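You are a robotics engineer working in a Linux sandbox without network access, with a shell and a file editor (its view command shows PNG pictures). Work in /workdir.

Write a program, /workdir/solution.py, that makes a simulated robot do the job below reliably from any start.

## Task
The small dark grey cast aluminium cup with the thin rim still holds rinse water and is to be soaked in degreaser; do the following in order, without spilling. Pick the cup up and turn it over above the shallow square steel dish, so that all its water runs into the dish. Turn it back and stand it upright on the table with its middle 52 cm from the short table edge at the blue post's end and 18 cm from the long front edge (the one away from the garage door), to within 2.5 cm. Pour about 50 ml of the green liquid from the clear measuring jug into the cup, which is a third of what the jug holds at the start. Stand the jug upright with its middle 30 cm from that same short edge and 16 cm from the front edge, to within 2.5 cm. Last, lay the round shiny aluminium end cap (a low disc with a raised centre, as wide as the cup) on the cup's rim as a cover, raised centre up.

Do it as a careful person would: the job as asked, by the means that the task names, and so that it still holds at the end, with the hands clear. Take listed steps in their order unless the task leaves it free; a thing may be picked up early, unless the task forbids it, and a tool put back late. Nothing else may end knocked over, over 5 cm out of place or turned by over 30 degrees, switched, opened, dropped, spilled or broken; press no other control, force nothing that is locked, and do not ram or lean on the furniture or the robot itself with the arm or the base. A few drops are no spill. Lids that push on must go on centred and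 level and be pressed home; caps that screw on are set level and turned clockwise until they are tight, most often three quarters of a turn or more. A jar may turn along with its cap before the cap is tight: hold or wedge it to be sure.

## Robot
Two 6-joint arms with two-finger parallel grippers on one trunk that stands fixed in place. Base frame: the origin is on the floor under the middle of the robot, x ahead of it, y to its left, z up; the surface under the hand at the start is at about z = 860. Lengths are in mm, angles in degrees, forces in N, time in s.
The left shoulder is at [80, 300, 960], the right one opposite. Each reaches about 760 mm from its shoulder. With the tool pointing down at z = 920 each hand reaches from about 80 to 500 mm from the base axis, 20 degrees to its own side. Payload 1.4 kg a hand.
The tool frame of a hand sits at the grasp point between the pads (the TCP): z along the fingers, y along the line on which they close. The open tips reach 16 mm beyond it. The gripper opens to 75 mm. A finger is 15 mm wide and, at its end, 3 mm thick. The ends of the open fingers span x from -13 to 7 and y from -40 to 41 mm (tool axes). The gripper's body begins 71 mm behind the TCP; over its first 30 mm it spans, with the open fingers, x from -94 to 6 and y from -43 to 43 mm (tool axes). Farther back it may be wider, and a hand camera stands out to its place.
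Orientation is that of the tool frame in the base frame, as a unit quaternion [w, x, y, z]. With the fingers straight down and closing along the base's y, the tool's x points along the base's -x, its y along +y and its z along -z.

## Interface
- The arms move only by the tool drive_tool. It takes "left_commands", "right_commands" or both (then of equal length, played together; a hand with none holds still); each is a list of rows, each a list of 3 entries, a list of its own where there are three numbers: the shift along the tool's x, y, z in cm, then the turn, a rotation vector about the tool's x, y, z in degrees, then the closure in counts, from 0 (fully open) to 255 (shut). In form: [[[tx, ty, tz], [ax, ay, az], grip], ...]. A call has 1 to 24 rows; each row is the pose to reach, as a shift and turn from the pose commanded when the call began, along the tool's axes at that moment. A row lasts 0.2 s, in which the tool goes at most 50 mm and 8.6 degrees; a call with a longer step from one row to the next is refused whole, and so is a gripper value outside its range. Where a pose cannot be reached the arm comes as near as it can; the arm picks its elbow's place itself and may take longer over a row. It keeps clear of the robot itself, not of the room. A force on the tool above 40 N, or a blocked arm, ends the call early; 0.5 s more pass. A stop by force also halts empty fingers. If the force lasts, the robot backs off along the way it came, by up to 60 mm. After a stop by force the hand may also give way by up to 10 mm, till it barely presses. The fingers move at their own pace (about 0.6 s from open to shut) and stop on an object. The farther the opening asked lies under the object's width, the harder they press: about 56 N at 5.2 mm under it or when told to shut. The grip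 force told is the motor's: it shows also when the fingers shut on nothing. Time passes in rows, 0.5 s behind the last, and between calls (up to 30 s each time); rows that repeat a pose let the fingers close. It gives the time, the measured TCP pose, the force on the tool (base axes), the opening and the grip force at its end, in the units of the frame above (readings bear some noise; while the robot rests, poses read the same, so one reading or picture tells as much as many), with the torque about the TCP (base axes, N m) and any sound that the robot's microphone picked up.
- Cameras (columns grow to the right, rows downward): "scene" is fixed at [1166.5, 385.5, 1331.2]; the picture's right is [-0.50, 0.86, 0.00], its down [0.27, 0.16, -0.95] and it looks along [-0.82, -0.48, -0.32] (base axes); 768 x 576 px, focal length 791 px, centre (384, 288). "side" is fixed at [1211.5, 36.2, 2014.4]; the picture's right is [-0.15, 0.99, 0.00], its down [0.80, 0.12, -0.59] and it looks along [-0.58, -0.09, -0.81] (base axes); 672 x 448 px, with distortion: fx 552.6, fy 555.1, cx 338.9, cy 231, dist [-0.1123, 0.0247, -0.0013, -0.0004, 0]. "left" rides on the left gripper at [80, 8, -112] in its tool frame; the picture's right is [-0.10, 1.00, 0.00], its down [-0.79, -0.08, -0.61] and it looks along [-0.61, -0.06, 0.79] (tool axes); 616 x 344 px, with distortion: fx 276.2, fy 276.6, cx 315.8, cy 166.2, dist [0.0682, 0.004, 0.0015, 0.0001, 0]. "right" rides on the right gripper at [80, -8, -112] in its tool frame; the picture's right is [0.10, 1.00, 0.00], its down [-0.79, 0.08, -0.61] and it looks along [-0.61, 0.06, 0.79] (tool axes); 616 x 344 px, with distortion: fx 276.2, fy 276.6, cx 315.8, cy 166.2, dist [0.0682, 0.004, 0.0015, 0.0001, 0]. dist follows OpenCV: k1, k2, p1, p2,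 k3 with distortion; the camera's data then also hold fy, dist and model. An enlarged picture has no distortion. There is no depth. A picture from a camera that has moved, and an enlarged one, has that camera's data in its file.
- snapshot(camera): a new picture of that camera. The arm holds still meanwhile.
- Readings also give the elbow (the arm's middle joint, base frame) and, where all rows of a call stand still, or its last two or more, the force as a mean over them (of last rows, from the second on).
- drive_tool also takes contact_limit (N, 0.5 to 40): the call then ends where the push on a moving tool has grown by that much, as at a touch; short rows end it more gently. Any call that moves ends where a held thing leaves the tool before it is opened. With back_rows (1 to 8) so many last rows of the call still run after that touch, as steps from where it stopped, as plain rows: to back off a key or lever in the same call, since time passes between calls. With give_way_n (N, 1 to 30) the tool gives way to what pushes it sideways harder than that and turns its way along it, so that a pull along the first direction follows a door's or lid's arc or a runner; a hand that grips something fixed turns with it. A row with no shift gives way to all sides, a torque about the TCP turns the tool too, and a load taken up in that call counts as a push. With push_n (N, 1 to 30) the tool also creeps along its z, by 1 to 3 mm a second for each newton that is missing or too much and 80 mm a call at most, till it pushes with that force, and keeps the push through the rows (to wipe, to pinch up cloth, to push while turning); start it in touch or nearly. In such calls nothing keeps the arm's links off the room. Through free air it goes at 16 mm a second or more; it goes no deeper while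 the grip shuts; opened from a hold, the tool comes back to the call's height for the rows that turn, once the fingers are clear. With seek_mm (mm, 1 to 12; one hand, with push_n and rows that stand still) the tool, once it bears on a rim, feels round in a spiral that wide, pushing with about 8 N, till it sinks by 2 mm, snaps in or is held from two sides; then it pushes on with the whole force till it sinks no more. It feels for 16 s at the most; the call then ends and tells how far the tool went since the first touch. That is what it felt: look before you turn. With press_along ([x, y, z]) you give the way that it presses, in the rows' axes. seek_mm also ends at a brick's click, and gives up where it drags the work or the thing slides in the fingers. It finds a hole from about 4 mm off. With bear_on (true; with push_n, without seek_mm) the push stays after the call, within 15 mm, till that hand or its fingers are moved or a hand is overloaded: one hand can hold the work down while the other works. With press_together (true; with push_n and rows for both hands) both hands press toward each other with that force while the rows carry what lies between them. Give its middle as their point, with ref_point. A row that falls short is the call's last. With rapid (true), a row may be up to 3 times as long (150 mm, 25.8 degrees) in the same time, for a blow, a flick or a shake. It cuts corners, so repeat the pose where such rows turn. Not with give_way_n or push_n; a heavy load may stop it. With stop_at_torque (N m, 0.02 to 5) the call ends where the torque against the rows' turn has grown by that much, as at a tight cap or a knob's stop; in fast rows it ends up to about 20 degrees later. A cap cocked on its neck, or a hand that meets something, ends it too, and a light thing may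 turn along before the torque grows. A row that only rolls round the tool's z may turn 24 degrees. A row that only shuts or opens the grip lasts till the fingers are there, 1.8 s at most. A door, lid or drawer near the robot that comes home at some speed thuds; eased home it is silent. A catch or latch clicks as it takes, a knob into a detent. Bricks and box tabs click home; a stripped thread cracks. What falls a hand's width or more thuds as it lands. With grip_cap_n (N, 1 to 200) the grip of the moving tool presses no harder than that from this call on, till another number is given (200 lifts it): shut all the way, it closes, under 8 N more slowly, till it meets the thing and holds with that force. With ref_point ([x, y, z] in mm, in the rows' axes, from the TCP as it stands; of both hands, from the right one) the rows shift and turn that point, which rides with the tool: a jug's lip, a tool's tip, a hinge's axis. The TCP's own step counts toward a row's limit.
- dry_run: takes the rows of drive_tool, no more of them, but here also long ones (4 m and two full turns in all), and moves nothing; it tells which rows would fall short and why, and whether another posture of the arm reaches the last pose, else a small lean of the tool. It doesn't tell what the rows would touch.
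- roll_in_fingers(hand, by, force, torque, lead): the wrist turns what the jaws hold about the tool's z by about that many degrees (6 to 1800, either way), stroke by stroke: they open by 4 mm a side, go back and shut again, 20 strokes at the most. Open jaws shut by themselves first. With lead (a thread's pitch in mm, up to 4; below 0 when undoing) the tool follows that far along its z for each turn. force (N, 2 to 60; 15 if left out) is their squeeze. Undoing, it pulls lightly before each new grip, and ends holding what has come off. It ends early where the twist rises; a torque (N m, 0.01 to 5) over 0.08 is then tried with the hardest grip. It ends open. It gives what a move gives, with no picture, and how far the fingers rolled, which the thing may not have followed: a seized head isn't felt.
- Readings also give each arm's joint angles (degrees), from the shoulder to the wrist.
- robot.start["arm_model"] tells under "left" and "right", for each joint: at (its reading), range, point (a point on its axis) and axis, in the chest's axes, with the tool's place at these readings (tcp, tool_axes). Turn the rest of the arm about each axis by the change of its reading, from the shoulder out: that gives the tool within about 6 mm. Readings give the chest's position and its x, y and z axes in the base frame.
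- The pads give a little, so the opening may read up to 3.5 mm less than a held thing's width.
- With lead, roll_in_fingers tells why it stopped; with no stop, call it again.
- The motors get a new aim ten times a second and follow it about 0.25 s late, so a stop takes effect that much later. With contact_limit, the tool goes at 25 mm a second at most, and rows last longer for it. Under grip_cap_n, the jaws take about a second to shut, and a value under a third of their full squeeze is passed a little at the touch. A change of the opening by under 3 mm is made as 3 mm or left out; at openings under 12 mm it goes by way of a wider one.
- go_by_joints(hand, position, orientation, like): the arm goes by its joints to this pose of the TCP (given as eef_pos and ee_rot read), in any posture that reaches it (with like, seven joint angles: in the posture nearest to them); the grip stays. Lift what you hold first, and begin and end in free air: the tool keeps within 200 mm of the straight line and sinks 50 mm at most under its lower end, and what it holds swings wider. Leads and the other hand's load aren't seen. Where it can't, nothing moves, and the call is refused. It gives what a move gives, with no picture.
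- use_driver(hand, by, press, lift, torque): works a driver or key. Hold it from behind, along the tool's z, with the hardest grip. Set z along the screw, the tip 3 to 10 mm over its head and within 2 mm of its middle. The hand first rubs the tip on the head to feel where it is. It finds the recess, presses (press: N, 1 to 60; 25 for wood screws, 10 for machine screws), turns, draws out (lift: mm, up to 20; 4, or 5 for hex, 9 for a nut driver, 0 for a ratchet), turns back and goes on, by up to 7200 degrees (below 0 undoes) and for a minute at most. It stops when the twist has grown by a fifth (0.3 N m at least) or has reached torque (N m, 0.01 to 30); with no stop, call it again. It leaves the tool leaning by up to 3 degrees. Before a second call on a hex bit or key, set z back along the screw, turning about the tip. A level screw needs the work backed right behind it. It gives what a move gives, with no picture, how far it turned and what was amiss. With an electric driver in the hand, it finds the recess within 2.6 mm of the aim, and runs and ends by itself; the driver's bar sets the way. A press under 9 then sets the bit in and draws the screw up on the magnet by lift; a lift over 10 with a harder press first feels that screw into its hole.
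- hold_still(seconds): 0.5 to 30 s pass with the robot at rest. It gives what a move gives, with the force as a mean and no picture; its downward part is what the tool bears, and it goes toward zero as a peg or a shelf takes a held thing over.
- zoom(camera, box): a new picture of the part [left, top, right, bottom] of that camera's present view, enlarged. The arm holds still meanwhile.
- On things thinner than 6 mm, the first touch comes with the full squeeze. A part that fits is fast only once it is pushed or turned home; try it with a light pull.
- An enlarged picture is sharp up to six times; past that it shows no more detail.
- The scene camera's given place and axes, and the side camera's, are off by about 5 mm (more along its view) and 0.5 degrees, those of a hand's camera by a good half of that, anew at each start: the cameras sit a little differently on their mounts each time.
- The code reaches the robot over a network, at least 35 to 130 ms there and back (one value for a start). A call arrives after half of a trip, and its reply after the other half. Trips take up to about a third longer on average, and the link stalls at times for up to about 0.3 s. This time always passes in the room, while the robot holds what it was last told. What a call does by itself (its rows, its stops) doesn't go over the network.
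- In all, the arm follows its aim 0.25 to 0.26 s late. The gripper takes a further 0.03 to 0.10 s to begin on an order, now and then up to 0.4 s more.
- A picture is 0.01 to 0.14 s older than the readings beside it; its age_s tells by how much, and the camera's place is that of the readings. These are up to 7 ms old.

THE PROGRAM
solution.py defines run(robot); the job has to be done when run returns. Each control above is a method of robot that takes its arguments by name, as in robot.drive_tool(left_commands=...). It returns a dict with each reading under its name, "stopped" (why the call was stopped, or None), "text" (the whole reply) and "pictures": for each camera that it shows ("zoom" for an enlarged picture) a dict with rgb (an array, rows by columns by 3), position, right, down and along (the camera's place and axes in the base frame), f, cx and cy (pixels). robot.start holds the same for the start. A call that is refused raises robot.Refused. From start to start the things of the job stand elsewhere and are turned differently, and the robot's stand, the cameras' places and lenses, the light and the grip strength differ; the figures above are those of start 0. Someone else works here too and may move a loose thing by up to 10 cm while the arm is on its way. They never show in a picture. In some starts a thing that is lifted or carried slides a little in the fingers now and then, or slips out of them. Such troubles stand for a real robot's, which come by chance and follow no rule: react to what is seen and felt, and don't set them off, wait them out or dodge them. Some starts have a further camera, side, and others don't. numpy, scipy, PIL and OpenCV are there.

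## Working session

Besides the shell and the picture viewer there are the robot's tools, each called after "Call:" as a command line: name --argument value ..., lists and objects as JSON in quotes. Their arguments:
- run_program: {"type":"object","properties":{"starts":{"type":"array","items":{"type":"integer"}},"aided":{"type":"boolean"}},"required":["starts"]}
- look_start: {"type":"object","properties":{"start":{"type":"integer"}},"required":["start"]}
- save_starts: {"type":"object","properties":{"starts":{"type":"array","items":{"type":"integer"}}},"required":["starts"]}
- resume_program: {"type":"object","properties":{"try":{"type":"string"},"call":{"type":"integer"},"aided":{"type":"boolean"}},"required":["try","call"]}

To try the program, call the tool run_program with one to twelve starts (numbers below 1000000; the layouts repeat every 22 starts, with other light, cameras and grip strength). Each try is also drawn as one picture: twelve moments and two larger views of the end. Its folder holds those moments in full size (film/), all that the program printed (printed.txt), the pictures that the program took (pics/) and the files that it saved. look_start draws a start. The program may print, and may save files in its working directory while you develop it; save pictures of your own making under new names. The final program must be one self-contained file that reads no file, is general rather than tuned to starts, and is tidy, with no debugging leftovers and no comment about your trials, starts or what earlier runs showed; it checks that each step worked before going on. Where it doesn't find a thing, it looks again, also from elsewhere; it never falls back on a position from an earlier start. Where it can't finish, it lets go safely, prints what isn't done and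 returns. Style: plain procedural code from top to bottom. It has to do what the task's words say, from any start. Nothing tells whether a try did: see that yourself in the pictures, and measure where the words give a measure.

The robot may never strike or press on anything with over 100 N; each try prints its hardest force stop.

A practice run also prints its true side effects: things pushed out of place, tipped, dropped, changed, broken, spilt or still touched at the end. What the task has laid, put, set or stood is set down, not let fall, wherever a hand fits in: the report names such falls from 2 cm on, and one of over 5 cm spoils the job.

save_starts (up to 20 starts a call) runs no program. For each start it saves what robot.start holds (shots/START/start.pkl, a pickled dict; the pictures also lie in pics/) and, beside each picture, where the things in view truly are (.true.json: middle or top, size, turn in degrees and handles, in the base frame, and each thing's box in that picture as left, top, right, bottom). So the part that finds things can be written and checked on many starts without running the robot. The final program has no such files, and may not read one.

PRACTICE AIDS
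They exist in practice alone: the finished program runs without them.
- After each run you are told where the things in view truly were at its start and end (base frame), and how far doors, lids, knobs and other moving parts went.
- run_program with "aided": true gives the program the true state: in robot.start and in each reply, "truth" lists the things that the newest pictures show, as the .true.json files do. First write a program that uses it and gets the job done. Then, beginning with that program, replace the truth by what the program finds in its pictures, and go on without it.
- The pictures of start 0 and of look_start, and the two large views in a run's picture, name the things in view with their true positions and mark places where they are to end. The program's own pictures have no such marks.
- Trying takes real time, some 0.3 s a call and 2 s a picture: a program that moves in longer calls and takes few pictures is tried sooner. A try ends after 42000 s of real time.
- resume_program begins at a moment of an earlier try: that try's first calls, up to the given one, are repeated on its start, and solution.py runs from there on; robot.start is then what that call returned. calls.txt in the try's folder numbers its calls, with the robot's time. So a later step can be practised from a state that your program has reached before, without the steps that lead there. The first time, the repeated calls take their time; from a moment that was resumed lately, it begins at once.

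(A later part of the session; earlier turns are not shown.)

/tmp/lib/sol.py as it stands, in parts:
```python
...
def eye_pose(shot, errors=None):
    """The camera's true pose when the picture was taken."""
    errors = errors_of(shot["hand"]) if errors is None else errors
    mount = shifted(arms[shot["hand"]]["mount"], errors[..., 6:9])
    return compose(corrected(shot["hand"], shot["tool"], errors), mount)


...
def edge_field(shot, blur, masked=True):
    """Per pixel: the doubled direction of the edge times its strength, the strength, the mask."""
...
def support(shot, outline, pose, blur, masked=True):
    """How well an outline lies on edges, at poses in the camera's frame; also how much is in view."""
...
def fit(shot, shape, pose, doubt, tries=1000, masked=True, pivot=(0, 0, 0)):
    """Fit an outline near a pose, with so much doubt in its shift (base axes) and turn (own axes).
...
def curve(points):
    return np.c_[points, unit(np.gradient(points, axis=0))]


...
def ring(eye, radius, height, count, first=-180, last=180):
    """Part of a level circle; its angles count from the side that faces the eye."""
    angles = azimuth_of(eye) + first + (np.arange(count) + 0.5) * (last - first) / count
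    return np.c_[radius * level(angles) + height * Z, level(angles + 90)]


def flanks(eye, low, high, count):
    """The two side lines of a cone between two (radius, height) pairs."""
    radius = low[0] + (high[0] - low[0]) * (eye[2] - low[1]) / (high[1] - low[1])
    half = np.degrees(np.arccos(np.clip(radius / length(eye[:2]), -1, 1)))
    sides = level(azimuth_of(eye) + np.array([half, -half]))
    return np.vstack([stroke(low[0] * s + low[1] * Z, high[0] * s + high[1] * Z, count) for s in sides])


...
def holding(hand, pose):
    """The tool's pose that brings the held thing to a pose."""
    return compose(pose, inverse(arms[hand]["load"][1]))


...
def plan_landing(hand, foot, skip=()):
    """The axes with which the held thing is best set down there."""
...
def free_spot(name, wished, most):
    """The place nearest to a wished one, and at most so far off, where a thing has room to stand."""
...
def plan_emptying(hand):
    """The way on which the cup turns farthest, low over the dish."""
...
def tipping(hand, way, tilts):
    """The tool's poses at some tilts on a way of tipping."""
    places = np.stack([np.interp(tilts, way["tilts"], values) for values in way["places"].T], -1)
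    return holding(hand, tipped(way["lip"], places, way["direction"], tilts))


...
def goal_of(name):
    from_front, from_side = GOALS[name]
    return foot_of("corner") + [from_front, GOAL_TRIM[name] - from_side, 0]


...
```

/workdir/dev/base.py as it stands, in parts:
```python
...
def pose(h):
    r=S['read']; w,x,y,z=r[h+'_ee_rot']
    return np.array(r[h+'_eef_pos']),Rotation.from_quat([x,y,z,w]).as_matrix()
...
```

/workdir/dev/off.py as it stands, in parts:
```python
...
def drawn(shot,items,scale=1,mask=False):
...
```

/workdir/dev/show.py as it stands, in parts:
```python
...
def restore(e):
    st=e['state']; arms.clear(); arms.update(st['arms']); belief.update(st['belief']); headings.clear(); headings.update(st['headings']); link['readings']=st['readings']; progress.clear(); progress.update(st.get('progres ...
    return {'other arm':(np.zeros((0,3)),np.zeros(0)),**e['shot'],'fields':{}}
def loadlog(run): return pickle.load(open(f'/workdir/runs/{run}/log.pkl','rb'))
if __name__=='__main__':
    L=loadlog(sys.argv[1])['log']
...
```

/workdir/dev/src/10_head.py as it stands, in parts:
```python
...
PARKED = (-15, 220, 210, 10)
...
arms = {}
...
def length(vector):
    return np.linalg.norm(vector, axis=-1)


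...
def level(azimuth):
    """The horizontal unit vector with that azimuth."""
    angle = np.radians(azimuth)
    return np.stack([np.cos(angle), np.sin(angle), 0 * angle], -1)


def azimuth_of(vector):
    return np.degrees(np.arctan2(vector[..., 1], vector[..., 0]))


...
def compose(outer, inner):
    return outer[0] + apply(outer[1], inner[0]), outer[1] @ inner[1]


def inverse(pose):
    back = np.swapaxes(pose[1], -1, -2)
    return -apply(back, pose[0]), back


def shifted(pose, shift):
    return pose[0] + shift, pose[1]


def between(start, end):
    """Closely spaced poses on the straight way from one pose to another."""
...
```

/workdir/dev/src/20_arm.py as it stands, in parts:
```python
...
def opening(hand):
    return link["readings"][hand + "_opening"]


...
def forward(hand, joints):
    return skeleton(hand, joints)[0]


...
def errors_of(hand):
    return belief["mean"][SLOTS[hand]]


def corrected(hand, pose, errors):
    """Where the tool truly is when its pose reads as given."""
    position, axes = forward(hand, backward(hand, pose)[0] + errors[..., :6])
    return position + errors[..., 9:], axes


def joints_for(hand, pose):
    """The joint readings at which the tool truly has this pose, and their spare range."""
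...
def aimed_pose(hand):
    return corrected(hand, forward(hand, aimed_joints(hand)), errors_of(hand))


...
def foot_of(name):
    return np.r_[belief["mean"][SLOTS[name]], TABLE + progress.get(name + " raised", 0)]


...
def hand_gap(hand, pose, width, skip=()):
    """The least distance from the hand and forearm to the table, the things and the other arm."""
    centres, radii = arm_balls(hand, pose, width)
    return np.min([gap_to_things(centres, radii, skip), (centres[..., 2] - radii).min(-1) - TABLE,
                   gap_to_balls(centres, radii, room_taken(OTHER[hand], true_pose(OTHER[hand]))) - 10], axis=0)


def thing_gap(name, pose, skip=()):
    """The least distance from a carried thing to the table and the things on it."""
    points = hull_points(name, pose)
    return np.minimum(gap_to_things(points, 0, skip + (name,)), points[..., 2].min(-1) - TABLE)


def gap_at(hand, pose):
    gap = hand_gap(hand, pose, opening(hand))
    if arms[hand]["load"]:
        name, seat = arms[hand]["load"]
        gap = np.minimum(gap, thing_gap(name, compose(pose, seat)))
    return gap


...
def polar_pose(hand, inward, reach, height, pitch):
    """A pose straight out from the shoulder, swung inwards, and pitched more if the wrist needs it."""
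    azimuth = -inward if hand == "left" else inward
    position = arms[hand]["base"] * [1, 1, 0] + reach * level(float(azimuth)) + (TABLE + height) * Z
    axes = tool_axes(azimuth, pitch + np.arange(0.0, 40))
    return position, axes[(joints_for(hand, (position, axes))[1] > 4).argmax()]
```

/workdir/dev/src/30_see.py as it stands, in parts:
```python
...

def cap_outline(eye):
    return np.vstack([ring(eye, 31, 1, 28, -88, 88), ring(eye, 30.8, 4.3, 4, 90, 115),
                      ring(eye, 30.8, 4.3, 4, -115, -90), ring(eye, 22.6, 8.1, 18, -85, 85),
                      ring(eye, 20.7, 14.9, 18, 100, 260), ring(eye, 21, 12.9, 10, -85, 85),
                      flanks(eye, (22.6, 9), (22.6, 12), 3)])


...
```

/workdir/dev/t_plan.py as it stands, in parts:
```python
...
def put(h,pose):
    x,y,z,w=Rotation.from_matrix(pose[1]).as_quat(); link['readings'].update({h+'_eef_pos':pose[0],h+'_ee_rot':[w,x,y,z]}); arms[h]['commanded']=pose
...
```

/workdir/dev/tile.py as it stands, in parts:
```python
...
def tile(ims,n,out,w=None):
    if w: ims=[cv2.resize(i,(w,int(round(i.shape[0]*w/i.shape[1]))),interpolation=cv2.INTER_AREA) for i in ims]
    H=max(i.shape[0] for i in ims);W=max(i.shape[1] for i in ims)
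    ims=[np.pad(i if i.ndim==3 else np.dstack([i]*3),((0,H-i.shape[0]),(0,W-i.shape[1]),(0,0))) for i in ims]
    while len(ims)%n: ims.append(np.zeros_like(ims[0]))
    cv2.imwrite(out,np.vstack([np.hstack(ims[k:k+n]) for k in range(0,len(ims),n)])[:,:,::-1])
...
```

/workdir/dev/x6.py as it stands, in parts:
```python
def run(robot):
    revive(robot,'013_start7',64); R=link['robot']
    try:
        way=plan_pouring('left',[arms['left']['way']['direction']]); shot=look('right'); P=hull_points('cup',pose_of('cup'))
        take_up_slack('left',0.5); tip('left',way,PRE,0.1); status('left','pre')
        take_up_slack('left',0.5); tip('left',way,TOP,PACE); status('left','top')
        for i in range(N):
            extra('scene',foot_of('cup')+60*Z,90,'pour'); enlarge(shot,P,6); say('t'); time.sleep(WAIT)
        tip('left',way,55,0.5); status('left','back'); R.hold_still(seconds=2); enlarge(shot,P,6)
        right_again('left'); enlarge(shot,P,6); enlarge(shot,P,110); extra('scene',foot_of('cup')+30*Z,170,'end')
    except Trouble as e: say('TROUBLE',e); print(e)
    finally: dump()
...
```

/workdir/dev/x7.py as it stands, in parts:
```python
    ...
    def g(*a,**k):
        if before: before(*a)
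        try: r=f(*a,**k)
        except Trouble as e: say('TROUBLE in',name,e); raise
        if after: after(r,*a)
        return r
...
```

View /tmp/a.png

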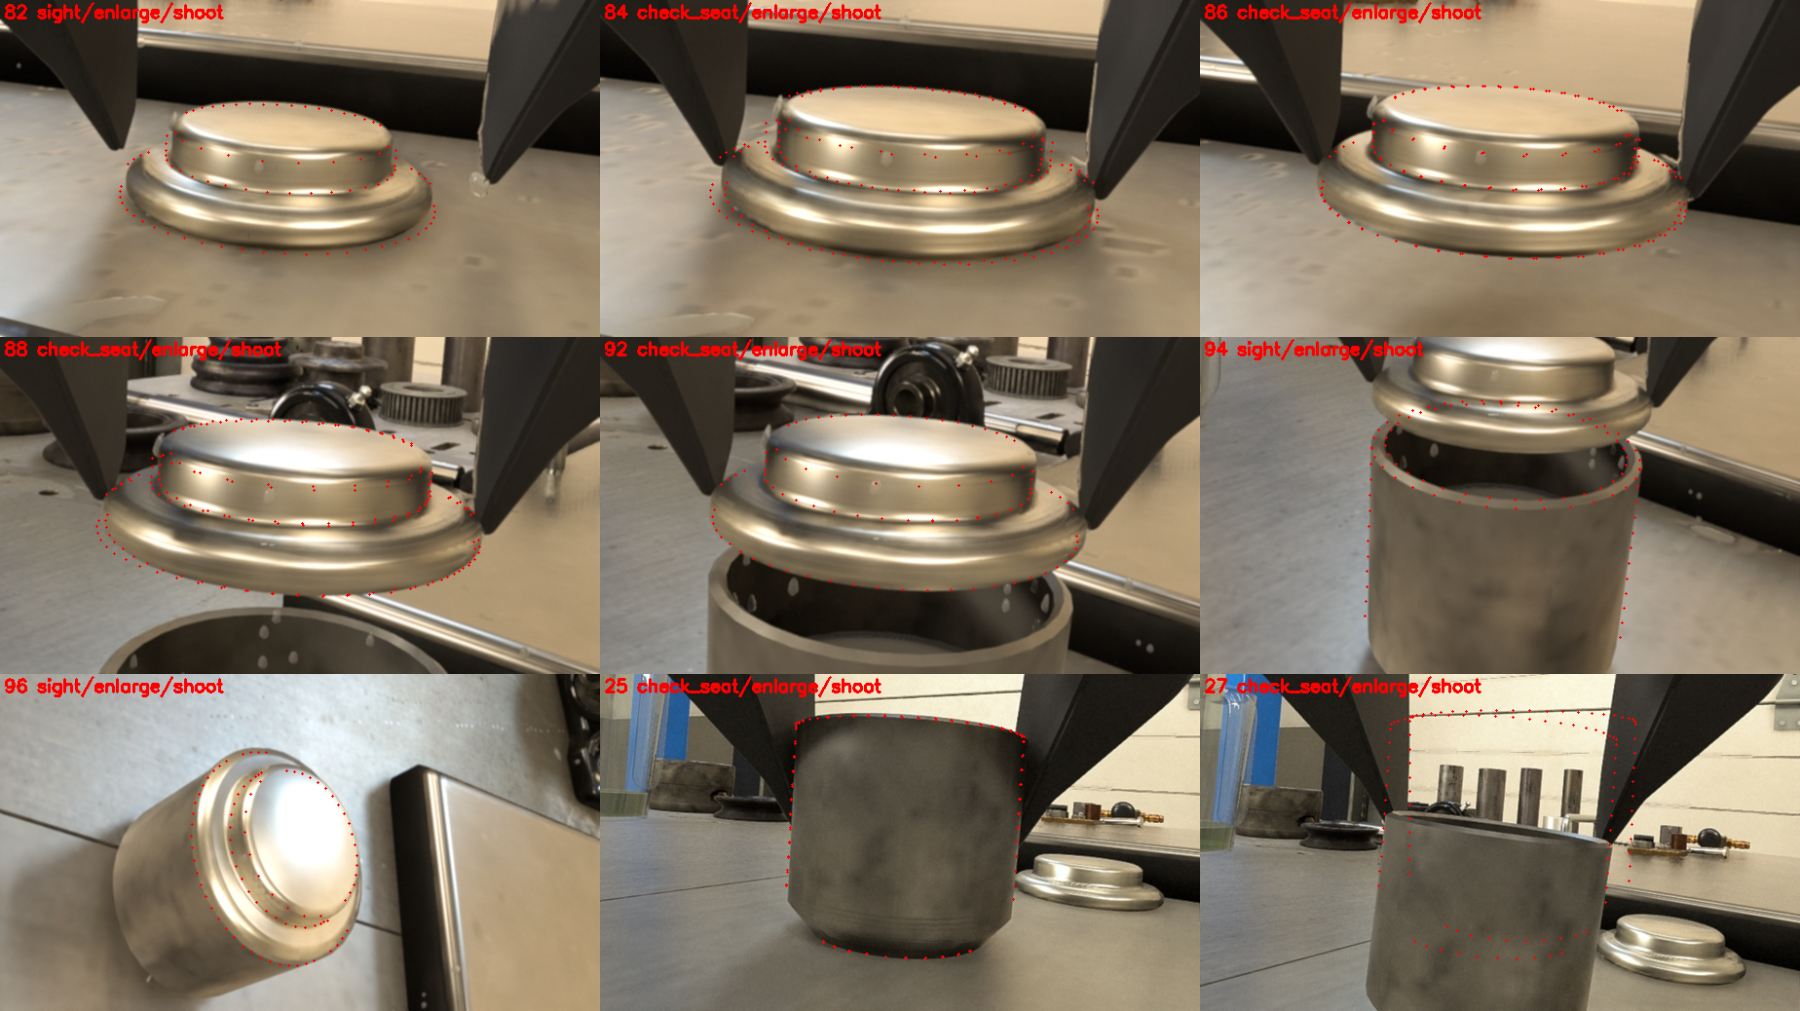

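```bash
cd /workdir/dev; cat > t_cap.py <<'E'
from show import *
from scipy.optimize import minimize
import glob,os
def rounded(eye,radius,height,bend,count,first,last):
    outward=level(azimuth_of(eye)+np.linspace(first,last,count))
    out,up=outward@eye-(radius-bend),eye[2]-height
    slope=(np.arctan2(up,out)-np.arccos(bend/np.hypot(out,up)))[:,None]
    return curve((radius-bend+bend*np.cos(slope))*outward+(height+bend*np.sin(slope))*Z)
def shape(P):
    h1,b1,rb,b2,top,rc,zc=P
    return lambda eye: np.vstack([rounded(eye,31,h1,b1,44,-118,118),rounded(eye,rb,top-b2,b2,26,85,275),ring(eye,rc,zc,20,-85,85),flanks(eye,(rb,9.5),(rb,12),3)])
def items():
    out=[]
    for run in ['015_start0','015_start1','015_start7','015_start12','013_start7','011_start13','011_start3']:
        for i,e in enumerate(loadlog(run)['log']):
            f=[x for x in e.get('fits',[]) if x[0]=='cap_outline']
            if f and f[-1][2]>0.4: out.append((run,i,e,f[-1][1]))
    return out
if __name__=='__main__':
    I=items(); print(len(I)); K=[]
    for run,i,e,rel in I:
        if length(rel[0])>220: continue
        k=restore(e); edge_field(k,1.2); edge_field(k,3.0); K.append([k,rel,e])
    print(len(K))
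    P=np.array([4.0,3.8,22.6,2.5,15,22.6,8.1])
    def val(k,rel,P,blur=1.2):
        t,s=support(k,shape(P)(inverse(rel)[0]),rel,blur); return t/(s+0.05)*1.05
    for it in range(5):
        for x in K:
            k=x[0]; restore(x[2]); eye=eye_pose(k); p,q,s=fit(k,shape(P),compose(eye,x[1]),[2,2,2,1.5,1.5,0],1000); x[1]=compose(inverse(eye),p)
        r=minimize(lambda P:-np.mean([val(k,rel,P) for k,rel,_ in K]),P,method='Nelder-Mead',options=dict(initial_simplex=np.vstack([P,P+0.6*np.eye(7)]),maxfev=250,xatol=0.03,fatol=1e-3))
        P=r.x; print(P,r.fun,flush=True)
    ims=[]
    for k,rel,e in K[::len(K)//9][:9]:
        restore(e); ims.append(drawn(k,[(shape(P),compose(eye_pose(k),rel))])[::-1,::-1].copy())
    tile(ims,3,'/tmp/a.png',600)
E
time python t_cap.py
```

```text
71
38
[ 3.96  3.77 22.51  2.19 15.05 22.74  8.14] -0.6012149289678684
[ 3.94  3.75 22.48  2.15 15.11 22.81  8.16] -0.6173767640349926
[ 3.94  3.75 22.44  2.08 15.17 22.9   8.19] -0.6251158197511948
[ 3.93  3.75 22.28  1.8  15.23 22.97  8.21] -0.6338849738498896
[ 3.93  3.75 22.26  1.78 15.27 23.    8.22] -0.6451530808272182
real	0m22.934s
user	0m22.554s
sys	0m0.508s
```

View /tmp/a.png

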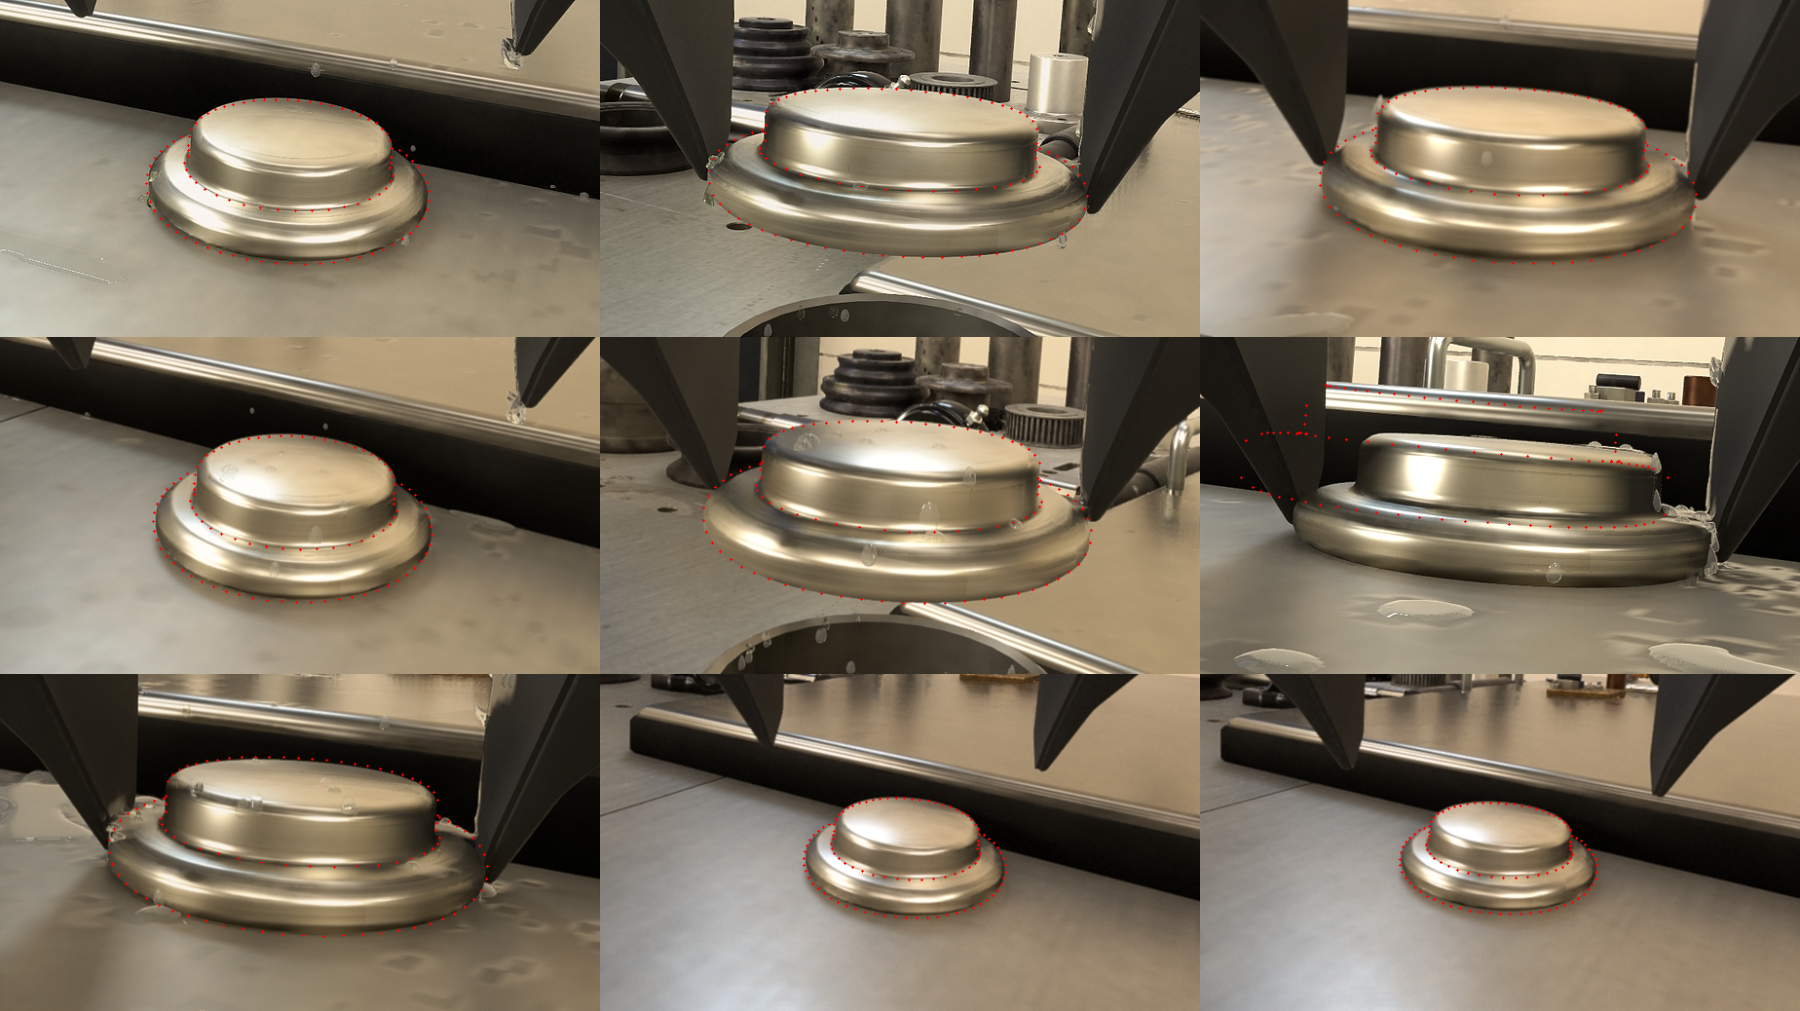

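```bash
cd /workdir/dev; python show.py 015_start12 | tr ' ' '\n' | sed -n 24,48p | tr '\n' ' '; python show.py 015_start12 3 600 28 30 34 36 38 40 42 015_start7:36 015_start0:36
```

```text
23:sight/enlarge/shoot 24:check_seat/look/shoot 25:check_seat/enlarge/shoot 26:check_seat/look/shoot 27:check_seat/enlarge/shoot 28:sight/look/shoot 29:sight/enlarge/shoot 30:check_seat/look/shoot 31:check_seat/enlarge/shoot 32:check_seat/look/shoot 33:check_seat/enlarge/shoot 34:check_seat/look/shoot 35:check_seat/enlarge/shoot 36:sight/look/shoot 37:sight/enlarge/shoot 38:sight/look/shoot 39:sight/enlarge/shoot 40:sight/look/shoot 41:sight/enlarge/shoot 42:sight/look/shoot 43:sight/enlarge/shoot 44:sight/look/shoot 45:sight/enlarge/shoot 46:sight/look/shoot 47:sight/enlarge/shoot 
```

View /tmp/a.png

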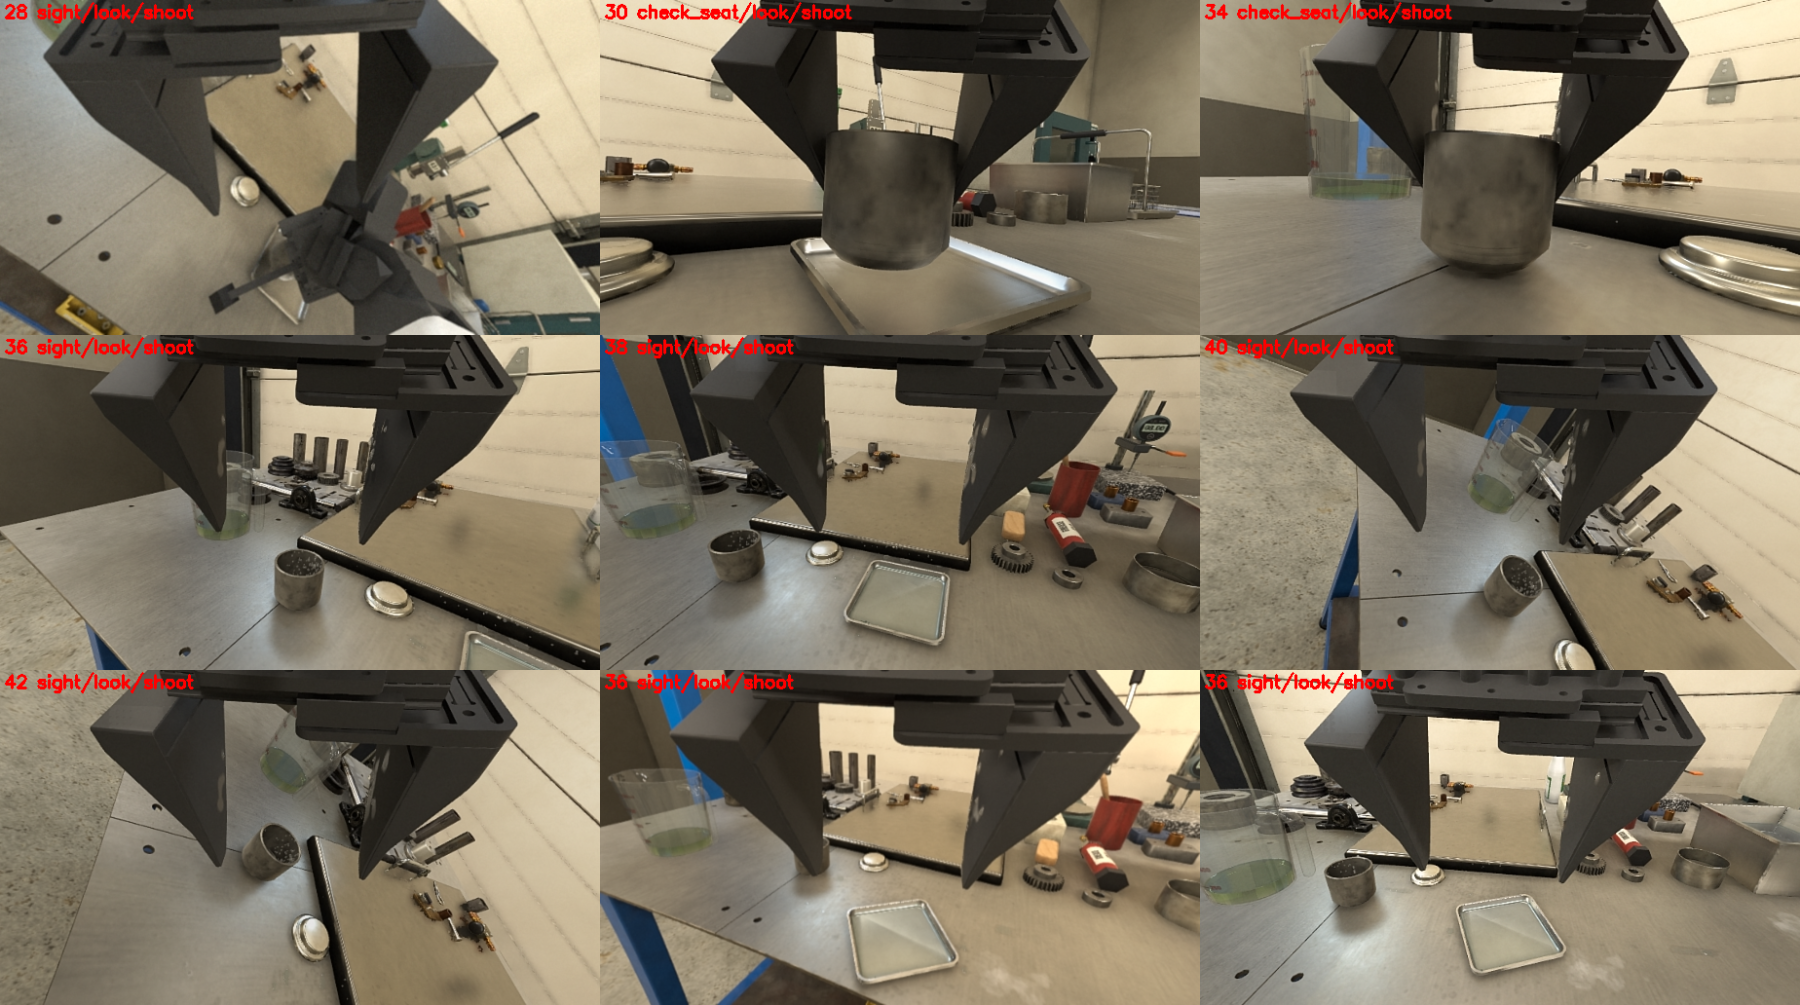

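```bash
cd /workdir/dev; cat > /tmp/s.py <<'E'
import sys; sys.path.insert(0,'/workdir/dev')
from show import *
ims=[]
for a in sys.argv[3:]:
    run,i=a.split(':'); L=loadlog(run)['log']
    for j,e in enumerate(L):
        if str(j)==i or (not i[0].isdigit() and i in e['tag']):
            im=e['shot']['rgb']; im=(im[::-1,::-1] if 'hand' in e['shot'] else im).copy(); cv2.putText(im,f'{run}:{j}',(4,18),0,0.6,(255,0,0),2); ims.append(im)
tile(ims,int(sys.argv[1]),'/tmp/a.png',int(sys.argv[2]))
E
cp /tmp/s.py raw.py; python raw.py 3 620 015_start12:{37,39,43} 015_start7:{37,41} 015_start0:{37,41} 015_start12:poured 015_start1:endside
```

```text
(no output)
```

View /tmp/a.png

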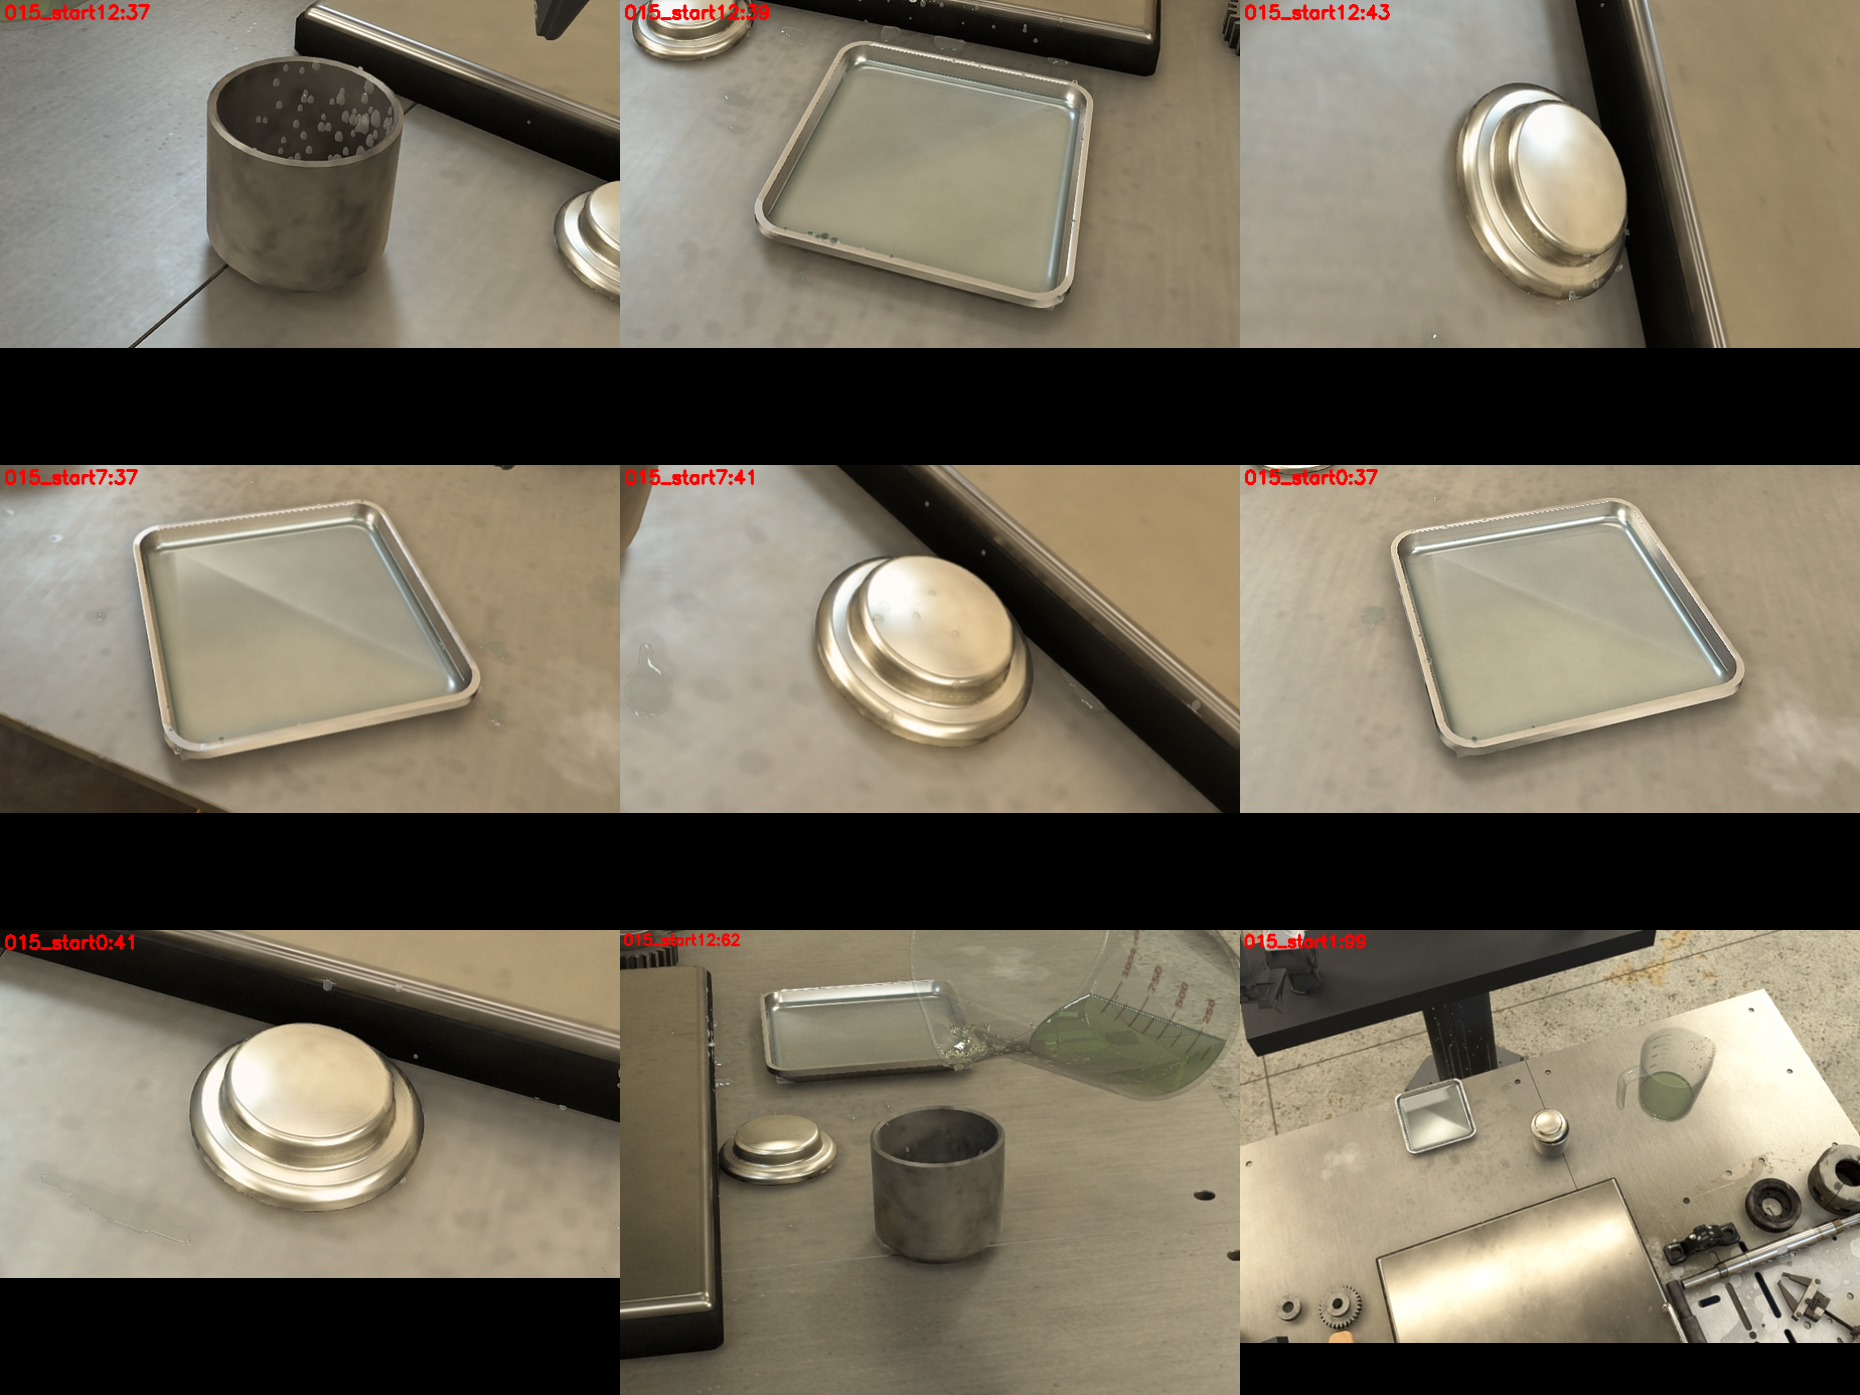

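```bash
cd /workdir/dev; cat > /tmp/n.py <<'E'
import sys; sys.path.insert(0,'/workdir/dev')
from show import *
from t_plan import put
def why(hand,goal):
    start=aimed_pose(hand); print('start',start[0],joints_for(hand,start),'\ngoal',goal[0],joints_for(hand,goal))
    for lift in (0, 25, 50, 80, 120, 160, 200):
        top = min(start[0][2], goal[0][2]) + lift
        corners = [shifted(pose, Z * max(0, top - pose[0][2])) for pose in (start, goal)]
        legs = [joints_for(hand, between(a, b)) for a, b in zip([start] + corners, corners + [goal])]
        poses=corrected(hand, forward(hand, np.vstack([l[0] for l in legs])), errors_of(hand)); g=gap_at(hand,poses)
        n,seat=arms[hand]['load']
        print(lift,[l[1].min().round(1) for l in legs],'gap',g[0].round(),g.min().round(),g[-1].round(),'hand',hand_gap(hand,poses,opening(hand)).min().round(),'thing',thing_gap(n,compose(poses,seat)).min().round())
L=loadlog('015_start12')['log']; restore(L[88]); print({n:foot_of(n) for n in headings})
up=plan_landing('right',foot_of('cup')+55*Z,('cup',)); why('right',holding('right',(foot_of('cup')+85*Z,up)))
L=loadlog('015_start16')['log']; restore(L[29]); print({n:foot_of(n) for n in headings},goal_of('cup'))
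w=plan_emptying('right'); put('right',tipping('right',w,0.0)); put('left',polar_pose('left',*PARKED)); foot=free_spot('cup',goal_of('cup'),9); up=plan_landing('right',foot); why('right',holding('right',(foot+25*Z,up)))
E
python /tmp/n.py
```

```text
{'jug': array([608.1 , 269.04, 860.  ]), 'dish': array([ 626.44, -196.3 ,  860.  ]), 'cup': array([616.81,  48.29, 860.  ]), 'cap': array([690.68, -49.19, 860.  ])}
start [684.6  -51.53 894.9 ] (array([21.51, 69.51, 27.17, 33.99, -0.53,  2.03]), np.float64(3.420385469562806)) 
goal [611.94  45.55 959.31] (array([31.89, 64.56, 21.39, 45.68, -0.82,  1.74]), np.float64(-2.355344072332379))
0 [np.float64(3.4), np.float64(-2.4), np.float64(-2.4)] gap 20.0 -2.0 30.0 hand -2.0 thing 0.0
25 [np.float64(-12.1), np.float64(-12.1), np.float64(-2.4)] gap 20.0 10.0 30.0 hand 10.0 thing 10.0
50 [np.float64(-18.1), np.float64(-18.1), np.float64(-2.4)] gap 20.0 20.0 30.0 hand 21.0 thing 20.0
80 [np.float64(-26.6), np.float64(-26.6), np.float64(-13.6)] gap 20.0 20.0 30.0 hand 21.0 thing 20.0
120 [np.float64(-40.0), np.float64(-40.0), np.float64(-27.2)] gap 20.0 20.0 30.0 hand 21.0 thing 20.0
160 [np.float64(-55.8), np.float64(-55.8), np.float64(-43.1)] gap 20.0 20.0 30.0 hand 21.0 thing 20.0
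200 [np.float64(-74.1), np.float64(-74.1), np.float64(-61.5)] gap 20.0 20.0 30.0 hand 21.0 thing 20.0
{'jug': array([652.36, 327.04, 860.  ]), 'dish': array([ 557.43, -286.82,  860.  ]), 'cup': array([ 581.36, -139.48,  860.  ]), 'cap': array([ 704.86, -187.27,  860.  ])} [672.72   2.87 860.  ]
start [ 564.33 -257.15  919.28] (array([ 16.84,  44.77,  62.77,  59.49, -50.94,  73.64]), np.float64(26.944765187356012)) 
goal [675.51   6.95 922.69] (array([26.82, 66.95, 27.75, 29.64,  0.05, -1.02]), np.float64(3.9880102730426756))
0 [np.float64(26.9), np.float64(4.0), np.float64(4.0)] gap 9.0 9.0 25.0 hand 33.0 thing 9.0
25 [np.float64(21.4), np.float64(-11.7), np.float64(-11.7)] gap 9.0 9.0 25.0 hand 33.0 thing 9.0
50 [np.float64(15.2), np.float64(-18.3), np.float64(-18.3)] gap 9.0 9.0 25.0 hand 33.0 thing 9.0
80 [np.float64(6.3), np.float64(-27.4), np.float64(-27.4)] gap 9.0 9.0 25.0 hand 33.0 thing 9.0
120 [np.float64(-16.1), np.float64(-41.7), np.float64(-41.7)] gap 9.0 9.0 25.0 hand 33.0 thing 9.0
160 [np.float64(-34.6), np.float64(-58.3), np.float64(-58.3)] gap 9.0 9.0 25.0 hand 33.0 thing 9.0
200 [np.float64(-55.6), np.float64(-77.4), np.float64(-77.4)] gap 9.0 9.0 25.0 hand 33.0 thing 9.0
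```

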